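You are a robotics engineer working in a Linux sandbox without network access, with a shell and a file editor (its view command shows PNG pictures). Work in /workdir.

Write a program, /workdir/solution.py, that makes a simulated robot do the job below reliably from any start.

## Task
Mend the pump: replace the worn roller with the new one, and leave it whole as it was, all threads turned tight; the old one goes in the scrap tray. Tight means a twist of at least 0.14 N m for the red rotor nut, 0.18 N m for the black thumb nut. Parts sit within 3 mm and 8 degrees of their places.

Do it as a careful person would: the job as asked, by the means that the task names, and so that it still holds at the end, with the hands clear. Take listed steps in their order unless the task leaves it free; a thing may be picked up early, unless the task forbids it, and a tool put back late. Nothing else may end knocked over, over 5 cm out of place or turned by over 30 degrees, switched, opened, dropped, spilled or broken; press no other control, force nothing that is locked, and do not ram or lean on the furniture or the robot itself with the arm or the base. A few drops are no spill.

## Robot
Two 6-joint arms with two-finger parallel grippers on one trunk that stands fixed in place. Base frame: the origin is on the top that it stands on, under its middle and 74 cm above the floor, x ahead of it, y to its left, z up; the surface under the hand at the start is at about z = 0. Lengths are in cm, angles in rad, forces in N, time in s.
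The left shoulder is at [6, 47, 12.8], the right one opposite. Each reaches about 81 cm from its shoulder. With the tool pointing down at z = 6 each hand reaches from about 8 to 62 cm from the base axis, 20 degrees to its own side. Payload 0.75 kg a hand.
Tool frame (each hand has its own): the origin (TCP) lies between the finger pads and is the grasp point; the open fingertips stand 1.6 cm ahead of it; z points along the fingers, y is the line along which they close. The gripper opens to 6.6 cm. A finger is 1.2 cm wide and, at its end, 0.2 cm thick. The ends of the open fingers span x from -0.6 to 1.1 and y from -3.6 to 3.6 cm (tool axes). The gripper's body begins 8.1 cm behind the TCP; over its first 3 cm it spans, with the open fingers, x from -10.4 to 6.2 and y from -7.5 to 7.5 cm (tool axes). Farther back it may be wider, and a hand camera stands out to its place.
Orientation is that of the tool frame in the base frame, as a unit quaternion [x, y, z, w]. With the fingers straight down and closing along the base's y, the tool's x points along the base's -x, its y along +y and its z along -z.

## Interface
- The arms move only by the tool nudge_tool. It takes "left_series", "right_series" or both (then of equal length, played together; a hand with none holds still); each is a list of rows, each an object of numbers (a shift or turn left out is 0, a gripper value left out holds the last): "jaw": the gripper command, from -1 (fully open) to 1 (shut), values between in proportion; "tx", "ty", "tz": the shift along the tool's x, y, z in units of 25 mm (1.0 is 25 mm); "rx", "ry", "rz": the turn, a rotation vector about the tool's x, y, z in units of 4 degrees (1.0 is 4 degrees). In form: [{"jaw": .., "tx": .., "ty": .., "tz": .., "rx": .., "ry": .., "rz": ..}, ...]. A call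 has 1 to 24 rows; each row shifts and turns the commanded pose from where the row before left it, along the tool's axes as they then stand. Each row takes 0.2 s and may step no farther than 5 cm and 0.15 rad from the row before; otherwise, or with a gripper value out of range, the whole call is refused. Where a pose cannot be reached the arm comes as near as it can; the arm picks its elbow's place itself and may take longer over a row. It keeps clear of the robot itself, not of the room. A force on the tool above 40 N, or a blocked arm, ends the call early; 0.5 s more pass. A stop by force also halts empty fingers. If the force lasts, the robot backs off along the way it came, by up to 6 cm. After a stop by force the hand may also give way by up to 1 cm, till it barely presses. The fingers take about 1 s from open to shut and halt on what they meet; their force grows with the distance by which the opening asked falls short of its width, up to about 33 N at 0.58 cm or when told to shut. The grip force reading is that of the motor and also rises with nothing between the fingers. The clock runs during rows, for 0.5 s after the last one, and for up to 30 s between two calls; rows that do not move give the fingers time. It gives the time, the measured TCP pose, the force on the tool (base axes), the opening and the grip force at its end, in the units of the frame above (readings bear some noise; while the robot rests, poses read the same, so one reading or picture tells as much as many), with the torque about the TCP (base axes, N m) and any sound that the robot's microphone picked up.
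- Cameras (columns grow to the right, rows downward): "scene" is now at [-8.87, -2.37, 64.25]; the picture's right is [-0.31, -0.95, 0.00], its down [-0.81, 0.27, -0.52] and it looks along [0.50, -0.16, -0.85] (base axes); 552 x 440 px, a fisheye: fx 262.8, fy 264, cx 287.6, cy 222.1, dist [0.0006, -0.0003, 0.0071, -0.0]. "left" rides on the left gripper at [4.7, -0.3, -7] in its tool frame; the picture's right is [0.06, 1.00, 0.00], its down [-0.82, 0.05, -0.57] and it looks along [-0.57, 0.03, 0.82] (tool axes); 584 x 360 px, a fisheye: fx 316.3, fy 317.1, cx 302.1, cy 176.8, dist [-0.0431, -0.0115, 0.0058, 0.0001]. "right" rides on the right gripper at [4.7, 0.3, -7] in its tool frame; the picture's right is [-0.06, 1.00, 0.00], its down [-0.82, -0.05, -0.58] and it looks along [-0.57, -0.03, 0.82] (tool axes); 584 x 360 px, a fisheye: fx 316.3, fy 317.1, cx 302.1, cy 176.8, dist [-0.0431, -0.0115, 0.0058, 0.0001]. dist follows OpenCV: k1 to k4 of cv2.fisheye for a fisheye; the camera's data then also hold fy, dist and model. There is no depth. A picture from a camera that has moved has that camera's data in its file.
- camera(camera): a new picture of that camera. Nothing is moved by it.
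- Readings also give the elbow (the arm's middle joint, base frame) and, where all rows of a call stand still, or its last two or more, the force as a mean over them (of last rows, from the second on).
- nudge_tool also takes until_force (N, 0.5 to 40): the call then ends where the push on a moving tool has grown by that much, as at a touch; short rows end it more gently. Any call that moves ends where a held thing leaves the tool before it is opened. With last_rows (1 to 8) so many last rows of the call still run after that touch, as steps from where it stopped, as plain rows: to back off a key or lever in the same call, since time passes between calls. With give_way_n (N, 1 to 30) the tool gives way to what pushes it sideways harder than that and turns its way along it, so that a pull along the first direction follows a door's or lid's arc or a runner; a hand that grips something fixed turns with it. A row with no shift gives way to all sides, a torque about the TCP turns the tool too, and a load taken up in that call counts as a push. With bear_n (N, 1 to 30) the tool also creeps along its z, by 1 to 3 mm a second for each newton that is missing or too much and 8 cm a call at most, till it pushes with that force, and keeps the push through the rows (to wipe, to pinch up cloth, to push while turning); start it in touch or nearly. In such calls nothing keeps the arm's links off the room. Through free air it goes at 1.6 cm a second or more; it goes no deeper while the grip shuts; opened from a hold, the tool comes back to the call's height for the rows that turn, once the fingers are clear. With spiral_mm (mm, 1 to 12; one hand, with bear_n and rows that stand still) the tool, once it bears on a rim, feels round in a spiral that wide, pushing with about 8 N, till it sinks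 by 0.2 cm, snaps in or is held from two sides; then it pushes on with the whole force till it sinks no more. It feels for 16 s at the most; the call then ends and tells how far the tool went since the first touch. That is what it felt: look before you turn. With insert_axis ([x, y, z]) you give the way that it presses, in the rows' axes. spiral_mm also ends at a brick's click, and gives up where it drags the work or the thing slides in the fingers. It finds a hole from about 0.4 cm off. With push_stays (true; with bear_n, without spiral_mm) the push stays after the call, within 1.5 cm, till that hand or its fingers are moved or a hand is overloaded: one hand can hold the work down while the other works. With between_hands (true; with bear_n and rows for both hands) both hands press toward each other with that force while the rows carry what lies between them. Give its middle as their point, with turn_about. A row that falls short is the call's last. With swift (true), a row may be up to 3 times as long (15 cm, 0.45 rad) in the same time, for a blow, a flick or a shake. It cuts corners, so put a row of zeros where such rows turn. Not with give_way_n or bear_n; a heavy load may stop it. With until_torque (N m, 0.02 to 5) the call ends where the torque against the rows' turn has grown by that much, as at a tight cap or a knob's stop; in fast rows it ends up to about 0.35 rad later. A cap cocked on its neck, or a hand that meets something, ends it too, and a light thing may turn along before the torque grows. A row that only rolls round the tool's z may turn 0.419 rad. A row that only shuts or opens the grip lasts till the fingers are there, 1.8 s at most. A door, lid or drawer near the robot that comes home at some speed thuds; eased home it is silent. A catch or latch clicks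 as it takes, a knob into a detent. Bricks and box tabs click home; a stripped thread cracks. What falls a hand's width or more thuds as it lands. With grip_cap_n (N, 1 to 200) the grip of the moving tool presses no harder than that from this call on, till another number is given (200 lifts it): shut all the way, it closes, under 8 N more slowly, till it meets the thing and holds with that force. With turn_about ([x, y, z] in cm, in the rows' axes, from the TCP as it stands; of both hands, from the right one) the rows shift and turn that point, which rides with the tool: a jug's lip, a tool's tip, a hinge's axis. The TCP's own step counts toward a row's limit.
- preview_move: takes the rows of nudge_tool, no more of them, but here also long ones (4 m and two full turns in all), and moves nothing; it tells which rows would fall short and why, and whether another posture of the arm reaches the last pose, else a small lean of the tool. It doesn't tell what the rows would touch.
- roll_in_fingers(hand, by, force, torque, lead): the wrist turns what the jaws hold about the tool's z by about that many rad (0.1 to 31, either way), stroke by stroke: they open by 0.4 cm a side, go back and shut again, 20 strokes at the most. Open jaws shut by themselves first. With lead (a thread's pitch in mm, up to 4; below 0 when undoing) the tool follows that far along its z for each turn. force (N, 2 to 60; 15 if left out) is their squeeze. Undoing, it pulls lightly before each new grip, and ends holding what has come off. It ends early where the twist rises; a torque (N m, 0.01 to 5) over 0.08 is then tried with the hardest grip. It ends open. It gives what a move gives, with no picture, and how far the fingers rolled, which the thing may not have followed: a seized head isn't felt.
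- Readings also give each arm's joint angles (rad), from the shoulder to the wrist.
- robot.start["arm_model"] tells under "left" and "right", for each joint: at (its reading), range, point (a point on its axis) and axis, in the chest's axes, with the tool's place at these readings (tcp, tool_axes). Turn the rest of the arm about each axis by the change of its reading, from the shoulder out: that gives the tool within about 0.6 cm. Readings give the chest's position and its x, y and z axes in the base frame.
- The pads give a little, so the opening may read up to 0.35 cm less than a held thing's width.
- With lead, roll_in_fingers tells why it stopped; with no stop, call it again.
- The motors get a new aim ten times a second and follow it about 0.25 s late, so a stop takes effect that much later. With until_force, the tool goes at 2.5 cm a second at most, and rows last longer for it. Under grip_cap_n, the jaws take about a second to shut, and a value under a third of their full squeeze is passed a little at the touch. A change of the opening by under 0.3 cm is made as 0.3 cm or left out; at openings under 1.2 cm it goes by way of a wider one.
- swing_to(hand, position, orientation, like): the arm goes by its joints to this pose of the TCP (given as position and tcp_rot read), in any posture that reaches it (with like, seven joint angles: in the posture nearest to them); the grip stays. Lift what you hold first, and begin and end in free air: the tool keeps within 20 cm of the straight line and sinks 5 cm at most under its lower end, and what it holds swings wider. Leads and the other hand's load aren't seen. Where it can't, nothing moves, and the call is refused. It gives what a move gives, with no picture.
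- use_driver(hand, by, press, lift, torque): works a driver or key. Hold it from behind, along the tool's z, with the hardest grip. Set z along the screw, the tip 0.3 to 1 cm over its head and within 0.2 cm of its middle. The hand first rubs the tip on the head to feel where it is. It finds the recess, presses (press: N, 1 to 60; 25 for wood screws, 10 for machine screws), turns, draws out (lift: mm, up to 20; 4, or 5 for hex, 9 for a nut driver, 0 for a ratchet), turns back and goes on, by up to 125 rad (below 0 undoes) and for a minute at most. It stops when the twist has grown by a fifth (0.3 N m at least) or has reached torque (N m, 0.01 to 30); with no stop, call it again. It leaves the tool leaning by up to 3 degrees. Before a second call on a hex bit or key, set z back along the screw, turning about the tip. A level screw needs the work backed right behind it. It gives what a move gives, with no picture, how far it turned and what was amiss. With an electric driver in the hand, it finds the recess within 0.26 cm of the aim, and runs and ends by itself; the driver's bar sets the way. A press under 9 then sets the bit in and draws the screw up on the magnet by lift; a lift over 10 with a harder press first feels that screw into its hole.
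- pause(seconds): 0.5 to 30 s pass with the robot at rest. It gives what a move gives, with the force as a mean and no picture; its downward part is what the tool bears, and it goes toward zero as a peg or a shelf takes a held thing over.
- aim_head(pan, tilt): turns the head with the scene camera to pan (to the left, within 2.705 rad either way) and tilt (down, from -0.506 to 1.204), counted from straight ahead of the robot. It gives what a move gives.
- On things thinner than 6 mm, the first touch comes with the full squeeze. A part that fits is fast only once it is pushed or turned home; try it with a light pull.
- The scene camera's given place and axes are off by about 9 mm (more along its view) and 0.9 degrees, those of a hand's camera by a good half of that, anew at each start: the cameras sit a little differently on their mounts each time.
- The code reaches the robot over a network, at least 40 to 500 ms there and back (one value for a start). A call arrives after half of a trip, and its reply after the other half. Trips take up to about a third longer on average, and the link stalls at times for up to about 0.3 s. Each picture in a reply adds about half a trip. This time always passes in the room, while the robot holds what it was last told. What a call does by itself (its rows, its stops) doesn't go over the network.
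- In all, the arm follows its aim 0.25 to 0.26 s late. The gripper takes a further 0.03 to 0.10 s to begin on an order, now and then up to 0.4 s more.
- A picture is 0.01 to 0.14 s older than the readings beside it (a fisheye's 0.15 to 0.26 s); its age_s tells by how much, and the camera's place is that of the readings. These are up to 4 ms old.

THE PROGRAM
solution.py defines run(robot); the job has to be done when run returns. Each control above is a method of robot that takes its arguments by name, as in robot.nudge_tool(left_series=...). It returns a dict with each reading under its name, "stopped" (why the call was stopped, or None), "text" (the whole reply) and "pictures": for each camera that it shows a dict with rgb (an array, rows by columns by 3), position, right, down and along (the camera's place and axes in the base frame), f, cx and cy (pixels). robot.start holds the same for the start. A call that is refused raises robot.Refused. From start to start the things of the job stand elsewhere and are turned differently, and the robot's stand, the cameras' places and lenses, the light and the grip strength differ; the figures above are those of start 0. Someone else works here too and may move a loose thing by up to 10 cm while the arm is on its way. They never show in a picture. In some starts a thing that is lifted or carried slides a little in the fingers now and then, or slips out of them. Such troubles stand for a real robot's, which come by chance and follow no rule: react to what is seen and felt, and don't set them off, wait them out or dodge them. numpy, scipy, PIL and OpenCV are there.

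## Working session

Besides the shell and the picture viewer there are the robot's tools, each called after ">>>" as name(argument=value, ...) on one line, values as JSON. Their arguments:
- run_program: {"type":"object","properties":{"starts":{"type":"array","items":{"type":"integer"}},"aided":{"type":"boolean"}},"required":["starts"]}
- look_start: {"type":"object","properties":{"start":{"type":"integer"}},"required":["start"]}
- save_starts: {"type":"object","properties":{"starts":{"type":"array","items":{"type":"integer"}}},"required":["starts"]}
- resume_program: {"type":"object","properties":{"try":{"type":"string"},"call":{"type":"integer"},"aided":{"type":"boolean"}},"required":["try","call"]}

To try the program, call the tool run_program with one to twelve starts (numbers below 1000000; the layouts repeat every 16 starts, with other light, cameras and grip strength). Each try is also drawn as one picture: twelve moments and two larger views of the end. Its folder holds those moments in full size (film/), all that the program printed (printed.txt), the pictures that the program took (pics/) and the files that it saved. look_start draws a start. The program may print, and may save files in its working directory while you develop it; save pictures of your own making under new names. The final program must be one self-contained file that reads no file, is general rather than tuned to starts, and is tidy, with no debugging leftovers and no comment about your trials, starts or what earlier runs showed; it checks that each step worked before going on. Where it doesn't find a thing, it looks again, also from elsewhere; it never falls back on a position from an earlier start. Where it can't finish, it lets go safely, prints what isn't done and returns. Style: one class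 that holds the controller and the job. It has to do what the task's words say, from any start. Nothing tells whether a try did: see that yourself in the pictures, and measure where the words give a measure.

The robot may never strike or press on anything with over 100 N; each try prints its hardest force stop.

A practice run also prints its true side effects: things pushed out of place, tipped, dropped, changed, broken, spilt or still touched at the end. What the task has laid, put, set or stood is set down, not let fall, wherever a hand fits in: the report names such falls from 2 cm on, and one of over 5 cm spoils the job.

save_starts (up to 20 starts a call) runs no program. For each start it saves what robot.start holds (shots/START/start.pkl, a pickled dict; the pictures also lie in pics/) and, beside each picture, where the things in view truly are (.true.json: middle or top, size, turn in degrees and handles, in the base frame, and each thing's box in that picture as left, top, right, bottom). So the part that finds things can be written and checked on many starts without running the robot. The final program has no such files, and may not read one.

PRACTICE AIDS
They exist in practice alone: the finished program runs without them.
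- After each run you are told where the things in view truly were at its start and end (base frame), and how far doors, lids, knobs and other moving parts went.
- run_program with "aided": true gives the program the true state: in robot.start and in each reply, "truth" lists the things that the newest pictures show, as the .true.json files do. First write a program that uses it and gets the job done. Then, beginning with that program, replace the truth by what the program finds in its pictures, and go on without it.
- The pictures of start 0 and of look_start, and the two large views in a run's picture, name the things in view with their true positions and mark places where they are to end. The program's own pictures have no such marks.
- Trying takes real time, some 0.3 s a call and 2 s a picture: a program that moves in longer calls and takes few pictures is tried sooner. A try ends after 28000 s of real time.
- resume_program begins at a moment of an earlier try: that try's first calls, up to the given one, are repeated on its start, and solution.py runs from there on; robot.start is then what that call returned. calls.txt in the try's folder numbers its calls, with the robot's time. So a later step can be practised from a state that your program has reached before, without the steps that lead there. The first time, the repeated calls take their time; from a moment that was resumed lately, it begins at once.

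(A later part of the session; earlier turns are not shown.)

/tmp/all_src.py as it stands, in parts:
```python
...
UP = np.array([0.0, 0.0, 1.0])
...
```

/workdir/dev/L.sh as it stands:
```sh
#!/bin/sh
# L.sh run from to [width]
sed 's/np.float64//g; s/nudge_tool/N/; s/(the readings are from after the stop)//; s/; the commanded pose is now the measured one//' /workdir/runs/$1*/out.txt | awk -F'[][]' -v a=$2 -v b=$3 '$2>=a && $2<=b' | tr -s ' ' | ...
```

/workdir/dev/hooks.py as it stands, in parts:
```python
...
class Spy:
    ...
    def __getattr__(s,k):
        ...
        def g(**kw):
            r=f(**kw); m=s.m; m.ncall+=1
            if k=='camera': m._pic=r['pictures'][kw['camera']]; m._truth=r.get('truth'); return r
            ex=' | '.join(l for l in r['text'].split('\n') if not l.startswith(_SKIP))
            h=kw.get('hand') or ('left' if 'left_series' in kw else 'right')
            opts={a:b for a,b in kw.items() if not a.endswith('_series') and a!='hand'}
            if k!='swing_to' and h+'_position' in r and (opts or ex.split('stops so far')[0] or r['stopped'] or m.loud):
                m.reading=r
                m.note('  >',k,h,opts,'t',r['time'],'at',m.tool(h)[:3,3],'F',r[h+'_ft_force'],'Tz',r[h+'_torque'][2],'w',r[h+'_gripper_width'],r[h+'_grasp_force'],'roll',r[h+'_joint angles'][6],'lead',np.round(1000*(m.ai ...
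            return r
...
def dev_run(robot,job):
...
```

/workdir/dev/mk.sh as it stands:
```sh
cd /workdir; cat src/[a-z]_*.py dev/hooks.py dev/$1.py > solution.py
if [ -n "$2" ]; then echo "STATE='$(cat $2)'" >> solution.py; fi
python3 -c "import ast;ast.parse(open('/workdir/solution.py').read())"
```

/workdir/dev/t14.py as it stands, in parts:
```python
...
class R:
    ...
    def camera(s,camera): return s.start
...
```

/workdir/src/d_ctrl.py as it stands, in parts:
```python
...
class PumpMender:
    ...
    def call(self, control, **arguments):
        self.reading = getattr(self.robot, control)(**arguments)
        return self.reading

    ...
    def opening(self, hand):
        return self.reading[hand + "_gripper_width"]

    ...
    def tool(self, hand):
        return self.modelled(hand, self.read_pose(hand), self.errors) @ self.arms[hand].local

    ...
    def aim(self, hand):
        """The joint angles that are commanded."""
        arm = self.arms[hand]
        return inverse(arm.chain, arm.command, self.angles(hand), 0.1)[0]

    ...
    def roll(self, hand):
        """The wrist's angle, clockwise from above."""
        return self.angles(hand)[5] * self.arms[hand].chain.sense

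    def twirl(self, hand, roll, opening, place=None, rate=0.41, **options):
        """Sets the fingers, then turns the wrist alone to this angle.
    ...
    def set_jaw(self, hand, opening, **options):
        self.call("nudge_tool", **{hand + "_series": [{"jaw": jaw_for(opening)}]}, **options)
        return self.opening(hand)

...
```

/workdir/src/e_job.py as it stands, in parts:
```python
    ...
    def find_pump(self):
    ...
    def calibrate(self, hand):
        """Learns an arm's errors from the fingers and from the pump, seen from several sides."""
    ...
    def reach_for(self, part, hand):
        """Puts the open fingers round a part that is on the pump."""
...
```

```bash
cd /workdir; dev/L.sh 014_start8 321 440 400 | grep -vE 'learn|local|N right \{\}|N left \{\}|grasp' | awk -F'[][]' '($2<362 || $2>376) && ($2<405 || $2>418)' | sed "s/'grip_cap_n'/cap/; s/'until_torque'/ut/"; grep -h 'roll_in' -A0 runs/014_start8/calls.txt
```

```text
[321] part rotor nut [-0.03 -0.07 9.34] tilt 0.8 104 1.0 #82
[321] seated [-0.3 -0.7 0.4]
[321] CHECKPOINT 03 after call 321
[321] == fit the guard 0 t 601.3
[321] guess guard [-31.96 -16.01] right
[324] part guard [-31.98 -15.94 0.03] tilt 0.1 57 0.9 #83
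[326] part guard [-32. -15.96 0.04] tilt 0.2 57 0.9 #84
[328] part guard [-32.01 -15.97 0.05] tilt 0.3 63 0.97 #85
[328] close [ 0.5 0.2 -2.4] [-0.1 0.1 0.4]
[329] close [ 0.6 -0.1 0.7] [-0.1 0.1 0.2]
[329] trim right [ 0.6 -0.1 0.7] [-0.1 0.1 0.2] [ -5. 7.9 2.8 5.8 -11.5 -14.3]
[330] > N right {cap: 200} t 617.0 at [-32.07 -15.76 1.58] F [0.5, 1.7, 15.1] Tz -0.01 w 5.32 32.6 roll 0.236 lead [ -5 8 3 6 -11] 
[332] part guard [-32.3 -15.89 3.08] tilt 0.3 49 0.91 #86
[334] part guard [-0.17 -0.01 16.01] tilt 0.5 54 0.98 #87
[336] part guard [-0.16 0.04 13.87] tilt 0.4 54 0.98 #88
[336] trim right [1.2 0.5 0. ] [-0.1 -0.2 0.1] [ -1.3 -41.8 -6.9 1.6 -0. 1.1]
[337] trim right [-0.8 1.3 -0.3] [0.1 0.3 0.1] [ -1.3 -40.8 -8.9 1.9 -6.9 1.1]
[338] trim right [ 0.4 0.3 -0.5] [-0.2 0. 0.1] [ -1.3 -40.9 -6.9 3.1 -8.6 1.1]
[340] part guard [-0.04 0.05 11.29] tilt 0.3 49 0.92 #89
[340] put [-0.4 0.5 -0.1] tilt 0.3 [2.0, 3.0, 13.6]
[344] part guard [-0.03 0.04 11.38] tilt 0.5 63 1.0 #90
[344] seated [-0.3 0.4 0.8]
[344] CHECKPOINT 02 after call 344
[344] == fit the right thumb nut 0 t 634.4
[344] guess right thumb nut [ -5.98 -14.97] right
[346] part right thumb nut [ -6.09 -14.96 0.14] tilt 0.0 93 0.89 #91
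[348] part right thumb nut [ -6.14 -14.96 0.17] tilt 0.0 91 0.88 #92
[350] part right thumb nut [ -6.16 -14.95 0.06] tilt 0.1 91 0.88 #93
[350] close [-0.8 -0.1 -1.7] [0.1 0. 0.4]
[350] trim right [-0.8 -0.1 -1.7] [0.1 0. 0.4] [ 0.5 -0.6 3.4 6.2 -7.2 -6.6]
[351] > N right {cap: 200} t 643.9 at [ -6.12 -14.93 2.38] F [1.2, 3.2, 9.1] Tz 0.04 w 2.66 32.8 roll -0.833 lead [ 1 -1 0 2 -3] 
[353] part right thumb nut [ -6.09 -14.87 3.32] tilt 0.8 78 0.94 #94
[355] part right thumb nut [-0.1 -5.91 15.97] tilt 0.4 78 0.94 #95
[357] part right thumb nut [-0.09 -6. 13.63] tilt 0.1 78 0.94 #96
[357] trim right [ 0. -0.6 -0. ] [-0. 0.1 -0. ] [-0.9 -2.9 -1.8 2.5 -0.4 3.1]
[359] part right thumb nut [-0.06 -6.1 12.68] tilt 0.3 78 0.94 #97
[359] put [-0.6 -1. -0.2] tilt 0.3 [3.0, 4.7, 17.8]
[360] > N right {cap: 15, ut: 0.12} t 659.6 at [ 0.02 -6.09 15.06] F [-2.9, -5.8, -5.3] Tz 0.07 w 2.7 15.9 roll 2.944 lead [ 3 6 3 3 -10] 
[360] stroke 0.71 off [ 0.2 -0.9 -0.8]
[361] part right thumb nut [-0.03 -6.1 12.64] tilt 0.7 76 0.9 #98
[377] part right thumb nut [-0.02 -6.09 12.26] tilt 0.7 77 0.94 #102
[378] TRUE black thumb nut [-2.9 16.7 0.9] yaw -4.0 tilt 0 [2.8, 2.8, 1.8] [0.0, 1.8]
[378] TRUE black thumb nut [ 0. -6. 13.1] yaw -11.0 tilt 0 [2.8, 2.8, 1.8] [12.2, 14.1]
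[380] > N right {cap: 15, ut: 0.12} t 717.7 at [ 0.1 -5.99 14.54] F [-0.3, -0.2, -0.2] Tz 0.05 w 2.66 15.5 roll 2.941 lead [ 3 -19 -6 1 1] 
[380] stroke 0.07 off [1. 0.1 0.3]
[381] part right thumb nut [-0.01 -6.09 12.16] tilt 0.6 76 0.92 #103
[382] TRUE black thumb nut [-2.9 16.7 0.9] yaw -4.0 tilt 0 [2.8, 2.8, 1.8] [0.0, 1.8]
[382] TRUE black thumb nut [ 0. -6. 13.1] yaw 15.0 tilt 0 [2.8, 2.8, 1.8] [12.2, 14.0]
[384] > N right {cap: 15, ut: 0.12} t 729.2 at [ 0.45 -4.96 14.48] F [11.3, 19.8, -5.4] Tz 0.49 w 1.94 14.6 roll 2.909 lead [ 0 -21 4 -2 46] 
[385] !! the fingers slipped off the right thumb nut
[385] == fit the right thumb nut 1 t 730.4
[387] part right thumb nut [ 0.01 -6.07 12.16] tilt 0.6 104 1.0 #104
[387] seated [ 0.1 -0.7 0.6]
[387] CHECKPOINT 01 after call 387
[387] == fit the left thumb nut 0 t 732.0
[387] guess left thumb nut [-2.92 16.8 ] left
[390] part left thumb nut [-2.95 16.73 -0.07] tilt 0.1 104 1.0 #105
[392] part left thumb nut [-2.94 16.79 -0.08] tilt 0.2 103 0.99 #106
[394] part left thumb nut [-2.96 16.82 -0.11] tilt 0.2 98 0.94 #107
[394] close [-0.3 0.4 -0.3] [0.2 0. 0. ]
[394] trim left [-0.3 0.4 -0.3] [0.2 0. 0. ] [-2.8 2.7 -1.4 0.2 2.4 -1. ]
[395] > N left {cap: 200} t 747.6 at [-2.94 16.8 2.14] F [-0.6, -0.3, 5.5] Tz 0.0 w 2.66 33.3 roll 0.983 lead [-3 3 -3 0 2] 
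[397] part left thumb nut [-2.87 16.89 3.04] tilt 0.5 78 0.95 #108
[399] part left thumb nut [-0.09 5.96 15.99] tilt 0.6 80 0.98 #109
[401] part left thumb nut [-0.16 6.02 13.92] tilt 0.1 79 0.96 #110
[401] trim left [ 1. -0.8 0. ] [-0. -0. -0.1] [ -3.5 -40. -0.5 1.5 -1.6 -1.3]
[402] trim left [-0.8 -0.4 0.2] [ 0.1 0.5 -0.1] [ -3.5 -38. -6.5 1.5 2. -1.3]
[404] part left thumb nut [-0.08 5.95 12.71] tilt 1.0 81 0.99 #111
[404] put [-0.8 -0.5 0.1] tilt 1.0 [3.2, -7.6, 16.5]
[419] TRUE black thumb nut [ 0. 6. 13.2] yaw -163.0 tilt 0 [2.8, 2.8, 1.8] [12.3, 14.1]
[419] TRUE black thumb nut [ 0. -6. 13.] yaw 176.0 tilt 0 [2.8, 2.8, 1.8] [12.1, 13.9]
[421] > N left {cap: 15, ut: 0.12} t 810.1 at [-0.06 6.05 14.58] F [-0.5, -1.1, -0.4] Tz 0.05 w 2.74 12.3 roll -2.934 lead [ -4 -22 -4 1 4] 
[421] stroke 0.16 off [-0.6 0.5 -0.3]
[422] part left thumb nut [-0.05 5.97 12.29] tilt 0.3 79 0.94 #116
[423] TRUE black thumb nut [ 0. 6. 13.1] yaw -140.0 tilt 0 [2.8, 2.8, 1.8] [12.2, 14.0]
[423] TRUE black thumb nut [ 0. -6. 13.] yaw 176.0 tilt 0 [2.8, 2.8, 1.8] [12.1, 13.9]
[425] > N left {cap: 15, ut: 0.12} t 820.2 at [-0.01 6. 14.55] F [-2.8, 3.9, -2.7] Tz 0.02 w 2.66 15.7 roll -2.934 lead [ -3 -21 -6 0 2] 
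[425] stroke 0.09 off [-0.1 0. 0.2]
[426] part left thumb nut [-0.05 5.96 12.2 ] tilt 0.2 78 0.93 #117
[427] TRUE black thumb nut [ 0. 6. 13.1] yaw -119.0 tilt 0 [2.8, 2.8, 1.8] [12.2, 14.0]
[427] TRUE black thumb nut [ 0. -6. 13.] yaw 176.0 tilt 0 [2.8, 2.8, 1.8] [12.1, 13.9]
[429] > N left {cap: 15, ut: 0.12} t 832.6 at [ 1.13 4.71 14.63] F [-3.0, -0.5, -1.3] Tz -0.03 w 0.23 3.7 roll -2.918 lead [ 3 -30 15 3 64] stopped in row 17 (left hand): the force on the tool passed its limit at 54 N 
[430] !! the fingers slipped off the left thumb nut
[430] == fit the left thumb nut 1 t 834.0
[433] part left thumb nut [-0. 5.94 12.23] tilt 0.2 103 0.99 #118
[433] seated [-0. -0.6 1.3]
[433] CHECKPOINT 00 after call 433
[433] == clear the left hand 0 t 836.5
[435] == clear the right hand 0 t 844.5
[435] CHECKPOINT end after call 435
[435] errors [29.24 -1.98 0. ] [ 0.6 0.2 0.02 -2.24 1.23 1.19 -0.16 -0. ] [-0.06 -0.19 -1. ] [ 0.87 0.45 -0.24 -3. 1.31 3.44 -0.02 0.08] [ 0.05 0.32 -0.17] leads [[[-4, -38, -14, -4, -1, -3], [1, 1, 0, 3, 4, 2]], [[-1, -35, -16, -4, -4, 1], [3, -1, 1, 3, 3, 6]]]
```

```bash
cd /workdir; dev/L.sh 014_start1 104 132 200 | grep -vE 'learn|local'; dev/L.sh 014_start1 27 66 200 | grep -E 'stroke|close|grasp|lowered|TRUE.* 6\. '
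```

```text
[104] CHECKPOINT 11 after call 104
[104] == take off the guard 0 t 230.1
[106] part guard [ 0. 0. 11.32] tilt 0.0 65 1.0 #19
[106] trim right [0.5 0.3 0. ] [0.2 0.2 0.1] [-0.1 -1.5 -5. 0.9 1.2 -0. ]
[107] close [ 0.4 -0.9 2.1] [-0.2 0.1 -0.1]
[107] trim right [ 0.4 -0.9 2.1] [-0.2 0.1 -0.1] [-3.8 -3.2 0.2 5. -1.3 -4.2]
[108] > N right {'grip_cap_n': 200} t 238.0 at [-0.06 0.32 12.66] F [-5.0, -7.7, 0.2] Tz 0.03 w 5.31 32.8 roll -0.51 lead [-4 -3 0 2 1] 
[110] part guard [ 0.02 0.07 12.81] tilt 0.4 54 1.0 #20
[110] grasp [ 3.3 0. 13.3] [-0. -0.3]
[114] part guard [-34.15 -10.87 4.02] tilt 0.6 2 0.04 #22
[114] part guard [-33.87 -11.01 4.13] tilt 23.4 56 0.98 #22
[114] grasp [ 4.8 0.1 12.3] [-23.2 -0.4]
[116] > N right {} t 253.4 at [-34.26 -9.51 4.49] F [-0.8, -0.1, 0.1] Tz 0.03 w 5.31 32.8 roll 0.911 lead [16 76 24 -9 -4] stopped in row 10 (right hand): the force on the tool passed its limit at 40 
[116] !! the right arm was stopped: stopped in row 10 (right hand): the force on the tool passed its limit at 40 N 
[116] == take off the guard 1 t 253.4
[119] > N right {} t 258.9 at [-23.2 -17.64 17.01] F [2.8, -1.2, -4.0] Tz 0.03 w 5.31 33.0 roll -0.077 lead [-1668 816 -267 441 63] stopped in row 17 (right hand): the arm was blocked (upper arm on so
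[119] !! the right arm was stopped: stopped in row 17 (right hand): the arm was blocked (upper arm on something outside)
[119] == take off the guard 2 t 258.9
[122] > N right {} t 264.2 at [-33.9 -11.48 5.56] F [-1.6, -0.4, 4.7] Tz -0.05 w 5.31 32.6 roll 0.747 lead [ 0 23 -7 -11 -15] the right upper arm leant on something, up to 6 N | hardest press of base,
[123] part guard [-33.82 -11.38 4.27] tilt 0.1 0 0.0 #25
[123] part guard [-33.84 -11.46 4.43] tilt 27.5 16 0.28 #25
[123] !! the guard doesn't sit in the fingers as it should
[123] == take off the guard 3 t 264.2
[125] > N right {} t 269.3 at [-23.17 -18.86 17.21] F [-1.3, -2.5, -6.1] Tz 0.02 w 5.31 32.6 roll -0.113 lead [-1649 816 -241 430 -41] stopped in row 16 (right hand): the arm was blocked (upper arm on
[125] !! the right arm was stopped: stopped in row 16 (right hand): the arm was blocked (upper arm on something outside)
[125] == take off the guard 4 t 269.3
[128] > N right {} t 274.7 at [-34.16 -11.22 5.41] F [0.5, -0.5, 6.6] Tz -0.07 w 5.31 33.1 roll 0.777 lead [-9 10 -5 6 -6] hardest press of base, trunk or arm so far: 63 N | 
[129] > N right {} t 276.1 at [-34.36 -9.95 4.97] F [1.0, -3.9, 29.6] Tz -0.12 w 5.31 32.9 roll 0.852 lead [ 4 48 17 6 2] hardest press of base, trunk or arm so far: 63 N | 
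[130] > N right {} t 278.7 at [-34.6 -9.16 4.85] F [0.0, 0.4, 2.6] Tz 0.09 w 5.31 32.5 roll 0.913 lead [ 14 82 26 -10 9] stopped in row 10 (right hand): the force on the tool passed its limit at 40 N 
[130] !! the right arm was stopped: stopped in row 10 (right hand): the force on the tool passed its limit at 40 N 
[130] == clear the left hand 0 t 278.7
[130] == clear the right hand 0 t 278.7
[132] > N right {} t 284.4 at [ 2.46 -25.77 24.84] F [-7.3, -2.7, -5.9] Tz 0.06 w 5.31 33.3 roll 0.525 lead [ -3 10 -21 1 0] hardest press of base, trunk or arm so far: 63 N | 
[132] CHECKPOINT end after call 132
[132] errors [30.03 -6.4 0.01] [-0.12 0.51 -0.06 -3.43 2.05 1.23 -0.1 -0.13] [-0.31 0.14 0.29] [-0.85 -0.07 0.15 4.5 -1.7 -2.12 0.02 0.01] [ 0.12 0.02 -0.23] leads [[[-5, -37, -14, -4, -4, -4], [3, -1
[32] close [ 0.2 -0.9 0.8] [ 0.3 -0. -0.2]
[34] stroke 0.07 off [1.1 1.7 0.3]
[35] TRUE black thumb nut [ 0. 6. 13.1] yaw -113.0 tilt 0 [2.8, 2.8, 1.8] [12.2, 14.0]
[37] stroke 0.16 off [0.6 0.9 0.5]
[38] TRUE black thumb nut [ 0. 6. 13.2] yaw -138.0 tilt 0 [2.8, 2.8, 1.8] [12.3, 14.1]
[40] stroke 0.26 off [-0.2 -0. 1.1]
[41] TRUE black thumb nut [ 0. 6. 13.3] yaw -163.0 tilt 0 [2.8, 2.8, 1.8] [12.4, 14.2]
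[43] stroke 0.35 off [0.5 0.9 4.5]
[44] TRUE black thumb nut [ 0. 6. 13.4] yaw 175.0 tilt 0 [2.8, 2.8, 1.8] [12.5, 14.3]
[46] stroke 0.45 off [0.1 0.5 3. ]
[47] TRUE black thumb nut [ 0. 6. 13.5] yaw 154.0 tilt 0 [2.8, 2.8, 1.8] [12.6, 14.4]
[49] stroke 0.54 off [-0.1 0. 3.9]
[50] TRUE black thumb nut [ 0. 6. 13.6] yaw 130.0 tilt 0 [2.8, 2.8, 1.8] [12.7, 14.5]
[52] stroke 0.63 off [-0. 0.7 2.1]
[53] TRUE black thumb nut [ 0. 6. 13.6] yaw 107.0 tilt 0 [2.8, 2.8, 1.8] [12.7, 14.5]
[56] grasp [ 0.8 -0. 24. ] [-0.1 -0. ]
[61] grasp [ 0.8 0. 23.9] [-0.3 -0.2]
[63] lowered [0.7 0.3 0.7] [-2.0, 0.4, 12.1]
```

```bash
cd /workdir; sed -i 's/astype(int)\[:5\] if m.arms/astype(int) if m.arms/' dev/hooks.py
cat > dev/e13.py <<'E'
def job(m):
    m.find_pump(); h='right'; m.calibrate(h); part=m.parts['right thumb nut']
    m.reach_for(part,h)
    place=part.seat[:3,3]+UP*part.grip
    def yaw():
        T=m.robot.camera(camera=h).get('truth') or []
        return [(t['yaw'],t['foot_top_z'][0]) for t in T if 'thumb' in t['name'] and t['centre'][1]<m.errors[1]]
    def show(tag):
        r=m.reading; m.note('EXP',tag,'roll %.3f'%m.roll(h),'lead',m.arms[h].command is not None and round(1000*(m.aim(h)[5]*m.arms[h].chain.sense-m.roll(h))),'Tz',r[h+'_torque'][2],'w',m.opening(h),'off',np.round(10*(m.tool(h)[:3,3]-place),1),yaw(),r['stopped'] or '')
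    def cmd(): return m.aim(h)[5]*m.arms[h].chain.sense
    m.twirl(h,1.5,4,place); m.set_jaw(h,0,grip_cap_n=200); show('gripped')
    for k in range(14): m.twirl(h,cmd()-0.03,0); show('undo')
    m.twirl(h,0,0); show('loose')
    m.twirl(h,0.7,0); show('near')
    for k in range(22):
        m.twirl(h,cmd()+0.04,0); show('do')
        if m.reading[h+'_torque'][2]>0.36: break
    for rate,ut in ((0.41,0.12),(0.1,0.12),(0.1,0.2),(0.05,0.2)):
        m.twirl(h,m.roll(h)-1.0,0); m.twirl(h,0,4,place); show('loose')
        m.set_jaw(h,0); m.twirl(h,min(2.4,22*rate),0,rate=rate,until_torque=ut); show(f'until {rate} {ut}'); m.call('pause',seconds=0.6); show('pause')
    m.twirl(h,m.roll(h)-1.5,0); m.twirl(h,0,4,place); show('loose')
    m.call('roll_in_fingers',hand=h,by=4.0,force=20,torque=.28,lead=1.0); m.arms[h].command=None; show('rif'); m.note('EXP',m.reading['text'][-400:])
    m.twirl(h,1.5,4,place); m.set_jaw(h,0,grip_cap_n=200); show('gripped')
    for k in range(10): m.twirl(h,cmd()-0.03,0); show('undo')
    m.set_jaw(h,4)
def run(robot): dev_run(robot,job)
E
sh dev/mk.sh e13
```

```text
(no output)
```

>>> run_program(starts=[1], aided=true)

```text
start 1: the program ran to its end; ended at 211 s after 164 calls; force stops 0; side effects: none; picture: runs/015_start1/film.png
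truly, at the start (base frame, cm): steel rotor middle [29.7, -7.0, 7.3], turned -90.0 degrees; roller middle [8.6, -7.2, 1.1], turned -86.0 degrees; blue rotor disc middle [29.7, -7.0, 8.9], turned -90.0 degrees; amber pump guard middle [29.7, -7.0, 11.7], turned -90.0 degrees; black thumb nut middle [29.7, -1.0, 13.0], turned -90.0 degrees; black thumb nut middle [29.7, -13.0, 13.0], turned -90.0 degrees; worn roller middle [27.8, -7.0, 7.3], turned -90.0 degrees; scrap tray top [31.8, -25.9, 0.4], turned -110.0 degrees; yellow piston middle [32.2, 39.8, 4.0], turned 90.0 degrees; filling nozzle middle [27.2, 39.8, 3.4], turned 90.0 degrees; red piston middle [32.2, 35.0, 4.0], turned 90.0 degrees; filling nozzle middle [27.2, 35.0, 3.4], turned 90.0 degrees; scrap tray middle [31.8, -25.9, 1.4], turned -110.0 degrees; green piston middle [32.2, 30.2, 4.0], turned 90.0 degrees; filling nozzle middle [27.2, 30.2, 3.4], turned 90.0 degrees; purple nozzle cap middle [19.7, 46.0, 0.8], turned 90.0 degrees
truly, at the end (base frame, cm): steel rotor middle [29.7, -7.0, 7.3], turned -90.0 degrees; roller middle [8.6, -7.2, 1.1], turned -86.0 degrees; blue rotor disc middle [29.7, -7.0, 8.9], turned -90.0 degrees; amber pump guard middle [29.7, -7.0, 11.7], turned -90.0 degrees; black thumb nut middle [29.7, -1.0, 13.0], turned -90.0 degrees; black thumb nut middle [29.7, -13.0, 13.0], turned -99.0 degrees; worn roller middle [27.8, -7.0, 7.3], turned -90.0 degrees; scrap tray top [31.8, -25.9, 0.4], turned -110.0 degrees; scrap tray middle [31.8, -25.9, 1.4], turned -110.0 degrees; green piston middle [32.2, 30.2, 4.0], turned 90.0 degrees; red piston middle [32.2, 35.0, 4.0], turned 90.0 degrees; filling nozzle middle [27.2, 30.2, 3.4], turned 90.0 degrees; filling nozzle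 middle [27.2, 35.0, 3.4], turned 90.0 degrees; yellow piston middle [32.2, 39.8, 4.0], turned 90.0 degrees; filling nozzle middle [27.2, 39.8, 3.4], turned 90.0 degrees; grey parts block middle [29.7, 35.0, 1.4], turned -90.0 degrees
```

```bash
cd /workdir; dev/L.sh 015 0 999 600 | grep -E 'EXP|Error|roll_in'; tail -5 runs/015*/out.txt | cut -c1-300
```

```text
[22] EXP gripped roll 1.496 lead 4 Tz -0.01 w 2.69 off [ 0.5 -0.8 -0.7] [(-90.0, 12.1)] 
[24] EXP undo roll 1.485 lead -15 Tz -0.16 w 2.69 off [ 0.5 -0.7 -0.7] [(-89.0, 12.1)] 
[26] EXP undo roll 1.449 lead -9 Tz -0.1 w 2.69 off [ 0.5 -0.6 -0.7] [(-87.0, 12.1)] 
[28] EXP undo roll 1.429 lead -19 Tz -0.18 w 2.69 off [ 0.5 -0.6 -0.7] [(-86.0, 12.1)] 
[30] EXP undo roll 1.393 lead -13 Tz -0.14 w 2.69 off [ 0.5 -0.6 -0.7] [(-84.0, 12.1)] 
[32] EXP undo roll 1.363 lead -13 Tz -0.11 w 2.69 off [ 0.5 -0.5 -0.6] [(-83.0, 12.1)] 
[34] EXP undo roll 1.328 lead -8 Tz -0.11 w 2.69 off [ 0.6 -0.5 -0.6] [(-81.0, 12.1)] 
[36] EXP undo roll 1.299 lead -9 Tz -0.06 w 2.69 off [ 0.6 -0.5 -0.7] [(-79.0, 12.1)] 
[38] EXP undo roll 1.272 lead -12 Tz -0.08 w 2.69 off [ 0.6 -0.4 -0.7] [(-77.0, 12.1)] 
[40] EXP undo roll 1.241 lead -11 Tz -0.07 w 2.69 off [ 0.6 -0.4 -0.7] [(-76.0, 12.1)] 
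[42] EXP undo roll 1.208 lead -8 Tz -0.03 w 2.69 off [ 0.6 -0.4 -0.7] [(-74.0, 12.1)] 
[44] EXP undo roll 1.182 lead -12 Tz -0.1 w 2.69 off [ 0.6 -0.4 -0.7] [(-72.0, 12.1)] 
[46] EXP undo roll 1.145 lead -5 Tz -0.06 w 2.69 off [ 0.6 -0.4 -0.6] [(-70.0, 12.1)] 
[48] EXP undo roll 1.115 lead -5 Tz -0.04 w 2.69 off [ 0.6 -0.4 -0.6] [(-69.0, 12.1)] 
[50] EXP undo roll 1.084 lead -4 Tz -0.06 w 2.69 off [ 0.9 -0.3 -0.5] [(-67.0, 12.1)] 
[52] EXP loose roll 0.016 lead -16 Tz -0.03 w 2.69 off [ 0.3 0.8 -0.1] [(-5.0, 12.1)] 
[54] EXP near roll 0.689 lead 11 Tz 0.06 w 2.69 off [ 0.8 0.1 -0.2] [(-44.0, 12.1)] 
[56] EXP do roll 0.735 lead 5 Tz 0.1 w 2.69 off [ 0.9 0.1 -0.2] [(-47.0, 12.1)] 
[58] EXP do roll 0.775 lead 5 Tz 0.08 w 2.69 off [ 0.9 0.1 -0.2] [(-49.0, 12.1)] 
[60] EXP do roll 0.812 lead 8 Tz 0.06 w 2.69 off [ 0.9 -0. -0.2] [(-51.0, 12.1)] 
[62] EXP do roll 0.855 lead 5 Tz 0.06 w 2.69 off [ 0.9 -0. -0.2] [(-54.0, 12.1)] 
[64] EXP do roll 0.897 lead 3 Tz 0.06 w 2.69 off [ 0.9 -0.1 -0.2] [(-56.0, 12.1)] 
[66] EXP do roll 0.934 lead 6 Tz 0.08 w 2.69 off [ 0.9 -0.2 -0.2] [(-58.0, 12.1)] 
[68] EXP do roll 0.976 lead 4 Tz 0.08 w 2.69 off [ 0.9 -0.2 -0.2] [(-60.0, 12.1)] 
[70] EXP do roll 1.019 lead 1 Tz 0.05 w 2.69 off [ 0.9 -0.3 -0.2] [(-63.0, 12.1)] 
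[72] EXP do roll 1.056 lead 4 Tz 0.04 w 2.69 off [ 0.9 -0.3 -0.2] [(-65.0, 12.1)] 
[74] EXP do roll 1.098 lead 2 Tz 0.06 w 2.69 off [ 0.9 -0.4 -0.3] [(-67.0, 12.1)] 
[76] EXP do roll 1.134 lead 6 Tz 0.05 w 2.69 off [ 0.9 -0.4 -0.3] [(-70.0, 12.1)] 
[78] EXP do roll 1.175 lead 5 Tz 0.1 w 2.69 off [ 0.9 -0.4 -0.3] [(-72.0, 12.1)] 
[80] EXP do roll 1.216 lead 4 Tz 0.05 w 2.69 off [ 0.9 -0.4 -0.3] [(-74.0, 12.1)] 
[82] EXP do roll 1.250 lead 10 Tz 0.07 w 2.69 off [ 0.9 -0.5 -0.2] [(-76.0, 12.1)] 
[84] EXP do roll 1.290 lead 10 Tz 0.08 w 2.69 off [ 0.6 -0.4 -0.5] [(-78.0, 12.1)] 
[86] EXP do roll 1.325 lead 15 Tz 0.1 w 2.69 off [ 0.5 -0.4 -0.5] [(-80.0, 12.1)] 
[88] EXP do roll 1.370 lead 10 Tz 0.09 w 2.69 off [ 0.5 -0.4 -0.5] [(-83.0, 12.1)] 
[90] EXP do roll 1.403 lead 17 Tz 0.18 w 2.69 off [ 0.5 -0.4 -0.5] [(-85.0, 12.1)] 
[92] EXP do roll 1.449 lead 11 Tz 0.15 w 2.69 off [ 0.5 -0.4 -0.5] [(-88.0, 12.1)] 
[94] EXP do roll 1.484 lead 16 Tz 0.17 w 2.69 off [ 0.5 -0.6 -0.5] [(-90.0, 12.1)] 
[96] EXP do roll 1.524 lead 16 Tz 0.18 w 2.69 off [ 0.5 -0.6 -0.5] [(-92.0, 12.1)] 
[98] EXP do roll 1.557 lead 23 Tz 0.24 w 2.69 off [ 0.4 -0.6 -0.5] [(-94.0, 12.1)] 
[101] EXP loose roll 0.009 lead -9 Tz -0.04 w 3.99 off [ 0.2 0.2 -0.1] [(-37.0, 12.1)] 
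[104] EXP until 0.41 0.12 roll 1.100 lead False Tz -0.12 w 2.69 off [-0.1 0.1 -0.3] [(-95.0, 12.1)] stopped in row 6 (right hand): the torque grew by the amount asked
[106] EXP pause roll 1.086 lead False Tz -0.09 w 2.69 off [-0.1 0.1 -0.3] [(-94.0, 12.1)] 
[110] EXP loose roll 0.009 lead -9 Tz -0.02 w 3.99 off [ 0.3 -0.8 -0.2] [(-37.0, 12.1)] 
[113] EXP until 0.1 0.12 roll 0.944 lead False Tz -0.14 w 2.69 off [-0.5 0.1 0.1] [(-92.0, 12.1)] stopped in row 12 (right hand): the torque grew by the amount asked
[115] EXP pause roll 0.939 lead False Tz -0.08 w 2.69 off [-0.5 0.1 0.1] [(-91.0, 12.1)] 
[119] EXP loose roll -0.005 lead 5 Tz -0.01 w 3.99 off [ 0.5 -0.3 0.2] [(-35.0, 12.1)] 
[122] EXP until 0.1 0.2 roll 1.197 lead False Tz -0.26 w 2.69 off [-0.5 0. -0.1] [(-103.0, 12.1)] stopped in row 15 (right hand): the torque grew by the amount asked
[124] EXP pause roll 1.189 lead False Tz -0.1 w 2.69 off [-0.4 0. -0.1] [(-103.0, 12.1)] 
[128] EXP loose roll 0.010 lead -10 Tz 0.01 w 3.99 off [ 0.2 -0.6 0.3] [(-46.0, 12.1)] 
[131] EXP until 0.05 0.2 roll 0.951 lead False Tz -0.17 w 2.6 off [-0.3 -0.2 0.3] [(-100.0, 12.1)] stopped in row 21 (right hand): the torque grew by the amount asked
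[133] EXP pause roll 0.944 lead False Tz -0.07 w 2.6 off [-0.3 -0.2 0.4] [(-100.0, 12.1)] 
[137] EXP loose roll -0.010 lead 10 Tz 0.03 w 4.01 off [ 0.7 -0.1 0.8] [(-15.0, 12.1)] 
[138] > roll_in_fingers right {'by': 4.0, 'force': 20, 'torque': 0.28, 'lead': 1.0} t 187.3 at [-0.08 -6.15 14.35] F [1.5, 1.0, 0.8] Tz -0.05 w 6.59 0.0 roll -0.192 lead [ -2 -19 -3 7 -15 192] the twist at the wrist rose to the torque asked for
[139] EXP rif roll -0.192 lead False Tz -0.05 w 6.59 off [-0.8 -1.5 -0. ] [(-115.0, 12.1)] the twist at the wrist rose to the torque asked for
[139] EXP que: [-0.11, 0.17, -0.05]
[143] EXP gripped roll 1.499 lead 1 Tz -0.01 w 2.67 off [ 0.6 -0.7 -0.6] [(-115.0, 12.1)] 
[145] EXP undo roll 1.496 lead -26 Tz -0.32 w 2.69 off [ 0.6 -0.7 -0.7] [(-115.0, 12.1)] 
[147] EXP undo roll 1.470 lead -30 Tz -0.37 w 2.69 off [ 0.6 -0.6 -0.7] [(-113.0, 12.1)] 
[149] EXP undo roll 1.431 lead -21 Tz -0.3 w 2.69 off [ 0.7 -0.6 -0.7] [(-111.0, 12.1)] 
[151] EXP undo roll 1.401 lead -21 Tz -0.3 w 2.69 off [ 0.7 -0.5 -0.7] [(-110.0, 12.1)] 
[153] EXP undo roll 1.377 lead -27 Tz -0.3 w 2.69 off [ 0.7 -0.5 -0.7] [(-108.0, 12.1)] 
[155] EXP undo roll 1.342 lead -22 Tz -0.29 w 2.69 off [ 0.8 -0.5 -0.6] [(-106.0, 12.1)] 
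[157] EXP undo roll 1.309 lead -19 Tz -0.27 w 2.69 off [ 0.8 -0.5 -0.7] [(-105.0, 12.1)] 
[159] EXP undo roll 1.283 lead -23 Tz -0.3 w 2.69 off [ 0.8 -0.4 -0.7] [(-103.0, 12.1)] 
[161] EXP undo roll 1.246 lead -16 Tz -0.23 w 2.69 off [ 0.8 -0.4 -0.7] [(-101.0, 12.1)] 
[163] EXP undo roll 1.215 lead -15 Tz -0.18 w 2.69 off [ 0.8 -0.3 -0.7] [(-99.0, 12.1)] 
[159] EXP undo roll 1.283 lead -23 Tz -0.3 w 2.69 off [ 0.8 -0.4 -0.7] [(-103.0, 12.1)] 
[161] EXP undo roll 1.246 lead -16 Tz -0.23 w 2.69 off [ 0.8 -0.4 -0.7] [(-101.0, 12.1)] 
[163] EXP undo roll 1.215 lead -15 Tz -0.18 w 2.69 off [ 0.8 -0.3 -0.7] [(-99.0, 12.1)] 
[164] CHECKPOINT end after call 164
[164] errors [29.71 -6.5   0.02] [0. 0. 0. 0. 0. 0. 0. 0.] [0. 0. 0.] [-0.7  -0.67  1.    4.59 -2.17 -2.57  0.01  0.04] [ 0.14  0.03 -0.23] leads [[[-4, -38, -16, -4, -5, -5], [3, -1, 3, 4, 7, 3]], [[-4, -36, -15, -4, -3, -6], [2, -3, 0, 4, 6, 4]]]
```

```bash
cd /workdir; cat > dev/e14.py <<'E'
def job(m):
    red=m.parts['guard'].state!='fitted'
    h='right'; part=m.parts['rotor nut' if red else 'right thumb nut']
    m.reach_for(part,h)
    place=part.seat[:3,3]+UP*part.grip
    def yaw():
        T=m.robot.camera(camera=h).get('truth') or []
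        return [(t['yaw'],t['foot_top_z'][0]) for t in T if ('red rotor' in t['name'] or 'steel' in t['name'] if red else 'thumb' in t['name'] and t['centre'][1]<m.errors[1])]
    def show(tag):
        r=m.reading; m.note('EXP',tag,'roll %.3f'%m.roll(h),'lead',m.arms[h].command is not None and round(1000*(m.aim(h)[5]*m.arms[h].chain.sense-m.roll(h))),'Tz',r[h+'_torque'][2],'w',m.opening(h),'off',np.round(10*(m.tool(h)[:3,3]-place),1),yaw(),r['stopped'] or '')
    def cmd(): return m.aim(h)[5]*m.arms[h].chain.sense
    m.twirl(h,1.5,4,place); m.set_jaw(h,0,grip_cap_n=200); show('gripped')
    for k in range(4): m.twirl(h,cmd()-0.06,0); show('undo')
    for pl in (None,place):
        m.twirl(h,-2.9,0); m.twirl(h,-2.9,4,place); show('loose')
        m.twirl(h,2.3,0,pl,until_torque=.12); show('long'); m.twirl(h,1.5,0)
    m.twirl(h,-1,4,place); m.set_jaw(h,0)
    for k in range(22):
        m.twirl(h,cmd()+0.08,0); show('do')
        if m.opening(h)<2.3 or 'crack' in m.reading['text']: break
    m.set_jaw(h,4)
def run(robot): dev_run(robot,job)
E
sh dev/mk.sh e14 runs/014_start1/state_13.txt
```

```text
(no output)
```

>>> resume_program(try="014_start1", call=27, aided=true)

```text
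start 1: the program ran to its end; ended at 129 s after 76 calls; force stops 0; side effects: none; picture: runs/016_start1/film.png
truly, at the start (base frame, cm): steel rotor middle [29.7, -7.0, 7.3], turned -90.0 degrees; roller middle [8.6, -7.2, 1.1], turned -86.0 degrees; blue rotor disc middle [29.7, -7.0, 8.9], turned -90.0 degrees; amber pump guard middle [29.7, -7.0, 11.7], turned -90.0 degrees; black thumb nut middle [29.7, -1.0, 13.0], turned -90.0 degrees; black thumb nut middle [29.7, -13.0, 13.0], turned -90.0 degrees; worn roller middle [27.8, -7.0, 7.3], turned -90.0 degrees; scrap tray top [31.8, -25.9, 0.4], turned -110.0 degrees; yellow piston middle [32.2, 39.8, 4.0], turned 90.0 degrees; filling nozzle middle [27.2, 39.8, 3.4], turned 90.0 degrees; red piston middle [32.2, 35.0, 4.0], turned 90.0 degrees; filling nozzle middle [27.2, 35.0, 3.4], turned 90.0 degrees; scrap tray middle [31.8, -25.9, 1.4], turned -110.0 degrees; green piston middle [32.2, 30.2, 4.0], turned 90.0 degrees; filling nozzle middle [27.2, 30.2, 3.4], turned 90.0 degrees; purple nozzle cap middle [19.7, 46.0, 0.8], turned 90.0 degrees
truly, at the end (base frame, cm): steel rotor middle [29.7, -7.0, 7.3], turned -90.0 degrees; roller middle [8.6, -7.2, 1.1], turned -86.0 degrees; blue rotor disc middle [29.7, -7.0, 8.9], turned -90.0 degrees; amber pump guard middle [29.7, -7.0, 11.7], turned -90.0 degrees; black thumb nut middle [29.7, -1.0, 13.0], turned -90.0 degrees; black thumb nut middle [29.7, -13.0, 13.0], turned -128.0 degrees; worn roller middle [27.8, -7.0, 7.3], turned -90.0 degrees; scrap tray top [31.8, -25.9, 0.4], turned -110.0 degrees; scrap tray middle [31.8, -25.9, 1.4], turned -110.0 degrees; green piston middle [32.2, 30.2, 4.0], turned 90.0 degrees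; red piston middle [32.2, 35.0, 4.0], turned 90.0 degrees; filling nozzle middle [27.2, 30.2, 3.4], turned 90.0 degrees; filling nozzle middle [27.2, 35.0, 3.4], turned 90.0 degrees; yellow piston middle [32.2, 39.8, 4.0], turned 90.0 degrees; filling nozzle middle [27.2, 39.8, 3.4], turned 90.0 degrees; leaflet middle [52.7, -5.0, 13.3], turned -89.0 degrees
```

```bash
cd /workdir; dev/L.sh 016 0 999 200 | grep -E 'EXP|Error|crack|sound'; sh dev/mk.sh e14 runs/014_start8/state_10.txt; grep CHECK runs/014_start8/out.txt | sed -n 5,7p
```

```text
[35] EXP gripped roll 1.504 lead -4 Tz -0.03 w 2.69 off [-0. -0.2 -0.5] [(-90.0, 12.1)] 
[37] EXP undo roll 1.456 lead -16 Tz -0.16 w 2.69 off [-0. -0.2 -0.5] [(-87.0, 12.1)] 
[39] EXP undo roll 1.395 lead -15 Tz -0.13 w 2.69 off [-0. -0.2 -0.5] [(-84.0, 12.1)] 
[41] EXP undo roll 1.337 lead -17 Tz -0.12 w 2.69 off [-0. -0.2 -0.5] [(-80.0, 12.1)] 
[43] EXP undo roll 1.276 lead -16 Tz -0.11 w 2.69 off [-0. -0.1 -0.5] [(-77.0, 12.1)] 
[46] EXP loose roll -2.894 lead -6 Tz -0.07 w 3.99 off [-0.1 0.4 0. ] [(162.0, 12.2)] 
[48] EXP long roll 1.642 lead False Tz -0.1 w 2.67 off [-0.4 0. -0.4] [(-92.0, 12.1)] stopped in row 14 (right hand): the torque grew by the amount asked
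[53] EXP loose roll -2.897 lead -3 Tz -0.01 w 3.97 off [-0.2 0.1 1.6] [(167.0, 12.2)] 
[55] EXP long roll 2.262 lead 37 Tz 0.43 w 2.62 off [-0.9 1. 1.1] [(-115.0, 12.1)] 
[60] EXP do roll -0.935 lead 16 Tz 0.12 w 2.62 off [ 0.1 -1.6 1.4] [(-80.0, 12.1)] 
[62] EXP do roll -0.852 lead 13 Tz 0.16 w 2.62 off [-0. -1.6 1.4] [(-85.0, 12.1)] 
[64] EXP do roll -0.775 lead 16 Tz 0.18 w 2.62 off [-0.1 -1.6 1.4] [(-89.0, 12.1)] 
[66] EXP do roll -0.698 lead 19 Tz 0.23 w 2.62 off [-0.3 -1.6 1.4] [(-94.0, 12.1)] 
[68] EXP do roll -0.620 lead 21 Tz 0.25 w 2.62 off [-0.3 -1.6 1.6] [(-98.0, 12.1)] 
[70] EXP do roll -0.546 lead 27 Tz 0.32 w 2.62 off [-0.4 -1.6 1.6] [(-102.0, 12.1)] 
[72] EXP do roll -0.469 lead 30 Tz 0.36 w 2.6 off [-0.5 -1.6 1.6] [(-107.0, 12.1)] 
[74] EXP do roll -0.391 lead 32 Tz 0.4 w 2.62 off [-0.6 -1.6 1.6] [(-111.0, 12.1)] 
[76] EXP do roll -0.316 lead 37 Tz 0.5 w 2.62 off [-0.7 -1.5 1.6] [(-115.0, 12.1)] 
[78] EXP do roll -0.237 lead 37 Tz 0.54 w 2.62 off [-0.8 -1.5 1.7] [(-118.0, 12.1)] 
[80] EXP do roll -0.164 lead 44 Tz 0.53 w 2.65 off [-0.9 -1.4 1.5] [(-120.0, 12.1)] 
[82] EXP do roll -0.089 lead 49 Tz 0.6 w 2.67 off [-1.2 -1.6 1.4] [(-122.0, 12.1)] 
[84] EXP do roll 0.000 lead 40 Tz 0.54 w 2.65 off [-1.8 -1.9 1.5] [(-123.0, 12.1)] 
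[86] EXP do roll 0.087 lead 33 Tz 0.42 w 2.62 off [-2.5 -2.7 1.4] [(-123.0, 12.1)] 
[88] EXP do roll 0.161 lead 39 Tz 0.52 w 2.58 off [-3.3 -2.8 1.5] [(-124.0, 12.1)] 
[90] EXP do roll 0.230 lead 50 Tz 0.66 w 2.58 off [-3.8 -2.8 1.4] [(-126.0, 12.1)] 
[92] EXP do roll 0.342 lead 18 Tz 0.12 w 2.6 off [-3.6 -2.4 1.4] [(-126.0, 12.1)] 
[94] EXP do roll 0.408 lead 32 Tz 0.39 w 2.6 off [-3.2 -1.7 1.4] [(-127.0, 12.1)] 
[96] EXP do roll 0.482 lead 38 Tz 0.42 w 2.65 off [-2.3 -0.9 1.6] [(-127.0, 12.1)] 
[98] EXP do roll 0.557 lead 43 Tz 0.48 w 2.67 off [-2.4 -0.8 1.6] [(-127.0, 12.1)] 
[100] EXP do roll 0.651 lead 29 Tz 0.37 w 2.62 off [-3.5 -1. 1.4] [(-128.0, 12.1)] 
[102] EXP do roll 0.724 lead 36 Tz 0.43 w 2.58 off [-4.7 -0.8 1.2] [(-128.0, 12.1)] 
[101] CHECKPOINT 11 after call 101
[118] CHECKPOINT 10 after call 118
[155] CHECKPOINT 09 after call 155
```

>>> resume_program(try="014_start8", call=118, aided=true)

```text
start 8: the program ran to its end; ended at 325 s after 72 calls; force stops 0; side effects: none; picture: runs/017_start8/film.png
truly, at the start (base frame, cm): steel rotor middle [29.7, -2.0, 7.3], turned -90.0 degrees; roller middle [20.7, -26.0, 1.1], turned -84.0 degrees; blue rotor disc middle [29.7, -2.0, 8.9], turned -90.0 degrees; amber pump guard middle [29.7, -2.0, 11.7], turned -90.0 degrees; black thumb nut middle [29.7, 4.0, 13.0], turned -90.0 degrees; black thumb nut middle [29.7, -8.0, 13.0], turned -90.0 degrees; scrap tray top [33.6, -24.8, 0.4], turned -93.0 degrees; scrap tray middle [33.6, -24.8, 1.4], turned -93.0 degrees; leaflet middle [53.6, -2.0, 13.3], turned -90.0 degrees; filling nozzle middle [27.2, 35.2, 3.4], turned 90.0 degrees; green piston middle [32.2, 35.2, 4.0], turned 90.0 degrees; filling nozzle middle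 [27.2, 40.0, 3.4], turned 90.0 degrees; red piston middle [32.2, 40.0, 4.0], turned 90.0 degrees; grey parts block middle [29.7, 40.0, 1.4], turned -90.0 degrees
truly, at the end (base frame, cm): steel rotor middle [29.7, -2.0, 7.3], turned -90.0 degrees; roller middle [20.7, -26.0, 1.1], turned -84.0 degrees; blue rotor disc middle [29.7, -2.0, 8.9], turned -90.0 degrees; amber pump guard middle [-2.0, -18.2, 0.4], turned -90.0 degrees; red rotor nut middle [29.7, -2.0, 10.2], turned -90.0 degrees; black thumb nut middle [26.8, 14.7, 0.9], turned -4.0 degrees; black thumb nut middle [23.6, -17.0, 0.9], turned 109.0 degrees; worn roller middle [27.8, -2.0, 7.3], turned -90.0 degrees; scrap tray top [33.6, -24.8, 0.4], turned -93.0 degrees; green piston middle [32.2, 35.2, 4.0], turned 90.0 degrees; filling nozzle middle [27.2, 35.2, 3.4], turned 90.0 degrees; red piston middle [32.2, 40.0, 4.0], turned 90.0 degrees; filling nozzle middle [27.2, 40.0, 3.4], turned 90.0 degrees; leaflet middle [53.6, -2.0, 13.3], turned -90.0 degrees; yellow piston middle [32.2, 44.8, 4.0], turned 90.0 degrees; scrap tray middle [33.6, -24.8, 1.4], turned -93.0 degrees
```

```bash
cd /workdir; dev/L.sh 017 0 999 200 | grep -E 'EXP|Error|crack|sound'
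```

```text
[125] EXP gripped roll 1.497 lead 3 Tz 0.05 w 2.7 off [-0.3 -0. -1.2] [(-90.0, 5.4), (-90.0, 9.3)] 
[127] EXP undo roll 1.463 lead -23 Tz -0.3 w 2.7 off [-0.5 -0. -1.2] [(-90.0, 5.4), (-88.0, 9.3)] 
[129] EXP undo roll 1.401 lead -21 Tz -0.31 w 2.7 off [-0.5 -0.1 -1.1] [(-90.0, 5.4), (-85.0, 9.3)] 
[131] EXP undo roll 1.342 lead -22 Tz -0.26 w 2.7 off [-0.5 -0.1 -1.1] [(-90.0, 5.4), (-81.0, 9.3)] 
[133] EXP undo roll 1.276 lead -16 Tz -0.26 w 2.7 off [-0.5 -0.2 -1.1] [(-90.0, 5.4), (-78.0, 9.3)] 
[136] EXP loose roll -2.899 lead -1 Tz 0.03 w 3.95 off [ 0.3 -0.7 -0. ] [(-90.0, 5.4), (160.0, 9.4)] 
[138] EXP long roll 1.422 lead False Tz -0.09 w 2.62 off [ 0. -0.2 -0.1] [(-90.0, 5.4), (-71.0, 9.3)] stopped in row 14 (right hand): the torque grew by the amount asked
[143] EXP loose roll -2.896 lead -4 Tz -0.02 w 4.03 off [ 0.4 -0.5 0.4] [(-90.0, 5.4), (178.0, 9.4)] 
[145] EXP long roll 1.768 lead False Tz -0.3 w 2.58 off [-3.1 2.6 0.2] [(-90.0, 5.4), (-82.0, 9.3)] stopped in row 15 (right hand): the torque grew by the amount asked
[151] EXP do roll -0.929 lead 9 Tz 0.19 w 2.66 off [-0.5 0.5 -0.5] [(-90.0, 5.4), (-73.0, 9.3)] 
[153] EXP do roll -0.862 lead 22 Tz 0.26 w 2.66 off [-0.4 0.5 -0.5] [(-90.0, 5.4), (-76.0, 9.3)] 
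[155] EXP do roll -0.780 lead 20 Tz 0.29 w 2.66 off [-0.3 0.5 -0.5] [(-90.0, 5.4), (-81.0, 9.3)] 
[157] EXP do roll -0.703 lead 23 Tz 0.23 w 2.66 off [-0.2 0.5 -0.5] [(-90.0, 5.4), (-85.0, 9.3)] 
[159] EXP do roll -0.625 lead 25 Tz 0.28 w 2.66 off [-0.1 0.5 -0.5] [(-90.0, 5.4), (-90.0, 9.3)] 
[161] EXP do roll -0.546 lead 26 Tz 0.35 w 2.7 off [-0.1 -0.4 -0.6] [(-90.0, 5.4), (-90.0, 9.3)] 
[163] EXP do roll -0.463 lead 23 Tz 0.27 w 2.7 off [-0. -0.5 -0.6] [(-90.0, 5.4), (-90.0, 9.3)] 
[165] EXP do roll -0.379 lead 19 Tz 0.22 w 2.66 off [-0. -0.6 -0.6] [(-90.0, 5.4), (-90.0, 9.3)] 
[167] EXP do roll -0.300 lead 20 Tz 0.24 w 2.62 off [-0.1 -0.9 -0.5] [(-90.0, 5.4), (-90.0, 9.3)] 
[169] EXP do roll -0.236 lead 36 Tz 0.44 w 2.62 off [-0.1 -0.8 -0.4] [(-90.0, 5.4), (-90.0, 9.3)] 
[171] EXP do roll -0.162 lead 42 Tz 0.47 w 2.62 off [-0.4 -1.4 -0.3] [(-90.0, 5.4), (-90.0, 9.3)] 
[173] EXP do roll -0.073 lead 33 Tz 0.44 w 2.66 off [-0.9 -2.2 -0.4] [(-90.0, 5.4), (-90.0, 9.3)] 
[175] EXP do roll 0.012 lead 28 Tz 0.31 w 2.62 off [-1.6 -3.1 -0.1] [(-90.0, 5.4), (-90.0, 9.3)] 
[177] EXP do roll 0.096 lead 24 Tz 0.3 w 2.58 off [-2.5 -3.8 -0.3] [(-90.0, 5.4), (-90.0, 9.3)] 
[179] EXP do roll 0.161 lead 39 Tz 0.51 w 2.58 off [-3.2 -4.3 -0.3] [(-90.0, 5.4), (-90.0, 9.3)] 
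[181] EXP do roll 0.237 lead 43 Tz 0.55 w 2.58 off [-4.1 -4.8 -0.1] [(-90.0, 5.4), (-90.0, 9.3)] 
[183] EXP do roll 0.323 lead 37 Tz 0.44 w 2.51 off [-5.1 -5.2 -0.1] [(-90.0, 5.4), (-90.0, 9.3)] 
[185] EXP do roll 0.424 lead 16 Tz 0.24 w 2.36 off [-6.7 -5.1 -0.1] [(-90.0, 5.4), (-90.0, 9.3)] 
[187] EXP do roll 0.489 lead 31 Tz 0.33 w 2.32 off [-7.6 -5.3 -0.1] [(-90.0, 5.4), (-90.0, 9.3)] 
[189] EXP do roll 0.574 lead 26 Tz 0.36 w 2.24 off [-8.5 -5. -0.2] [(-90.0, 5.4), (-90.0, 9.3)] 
```

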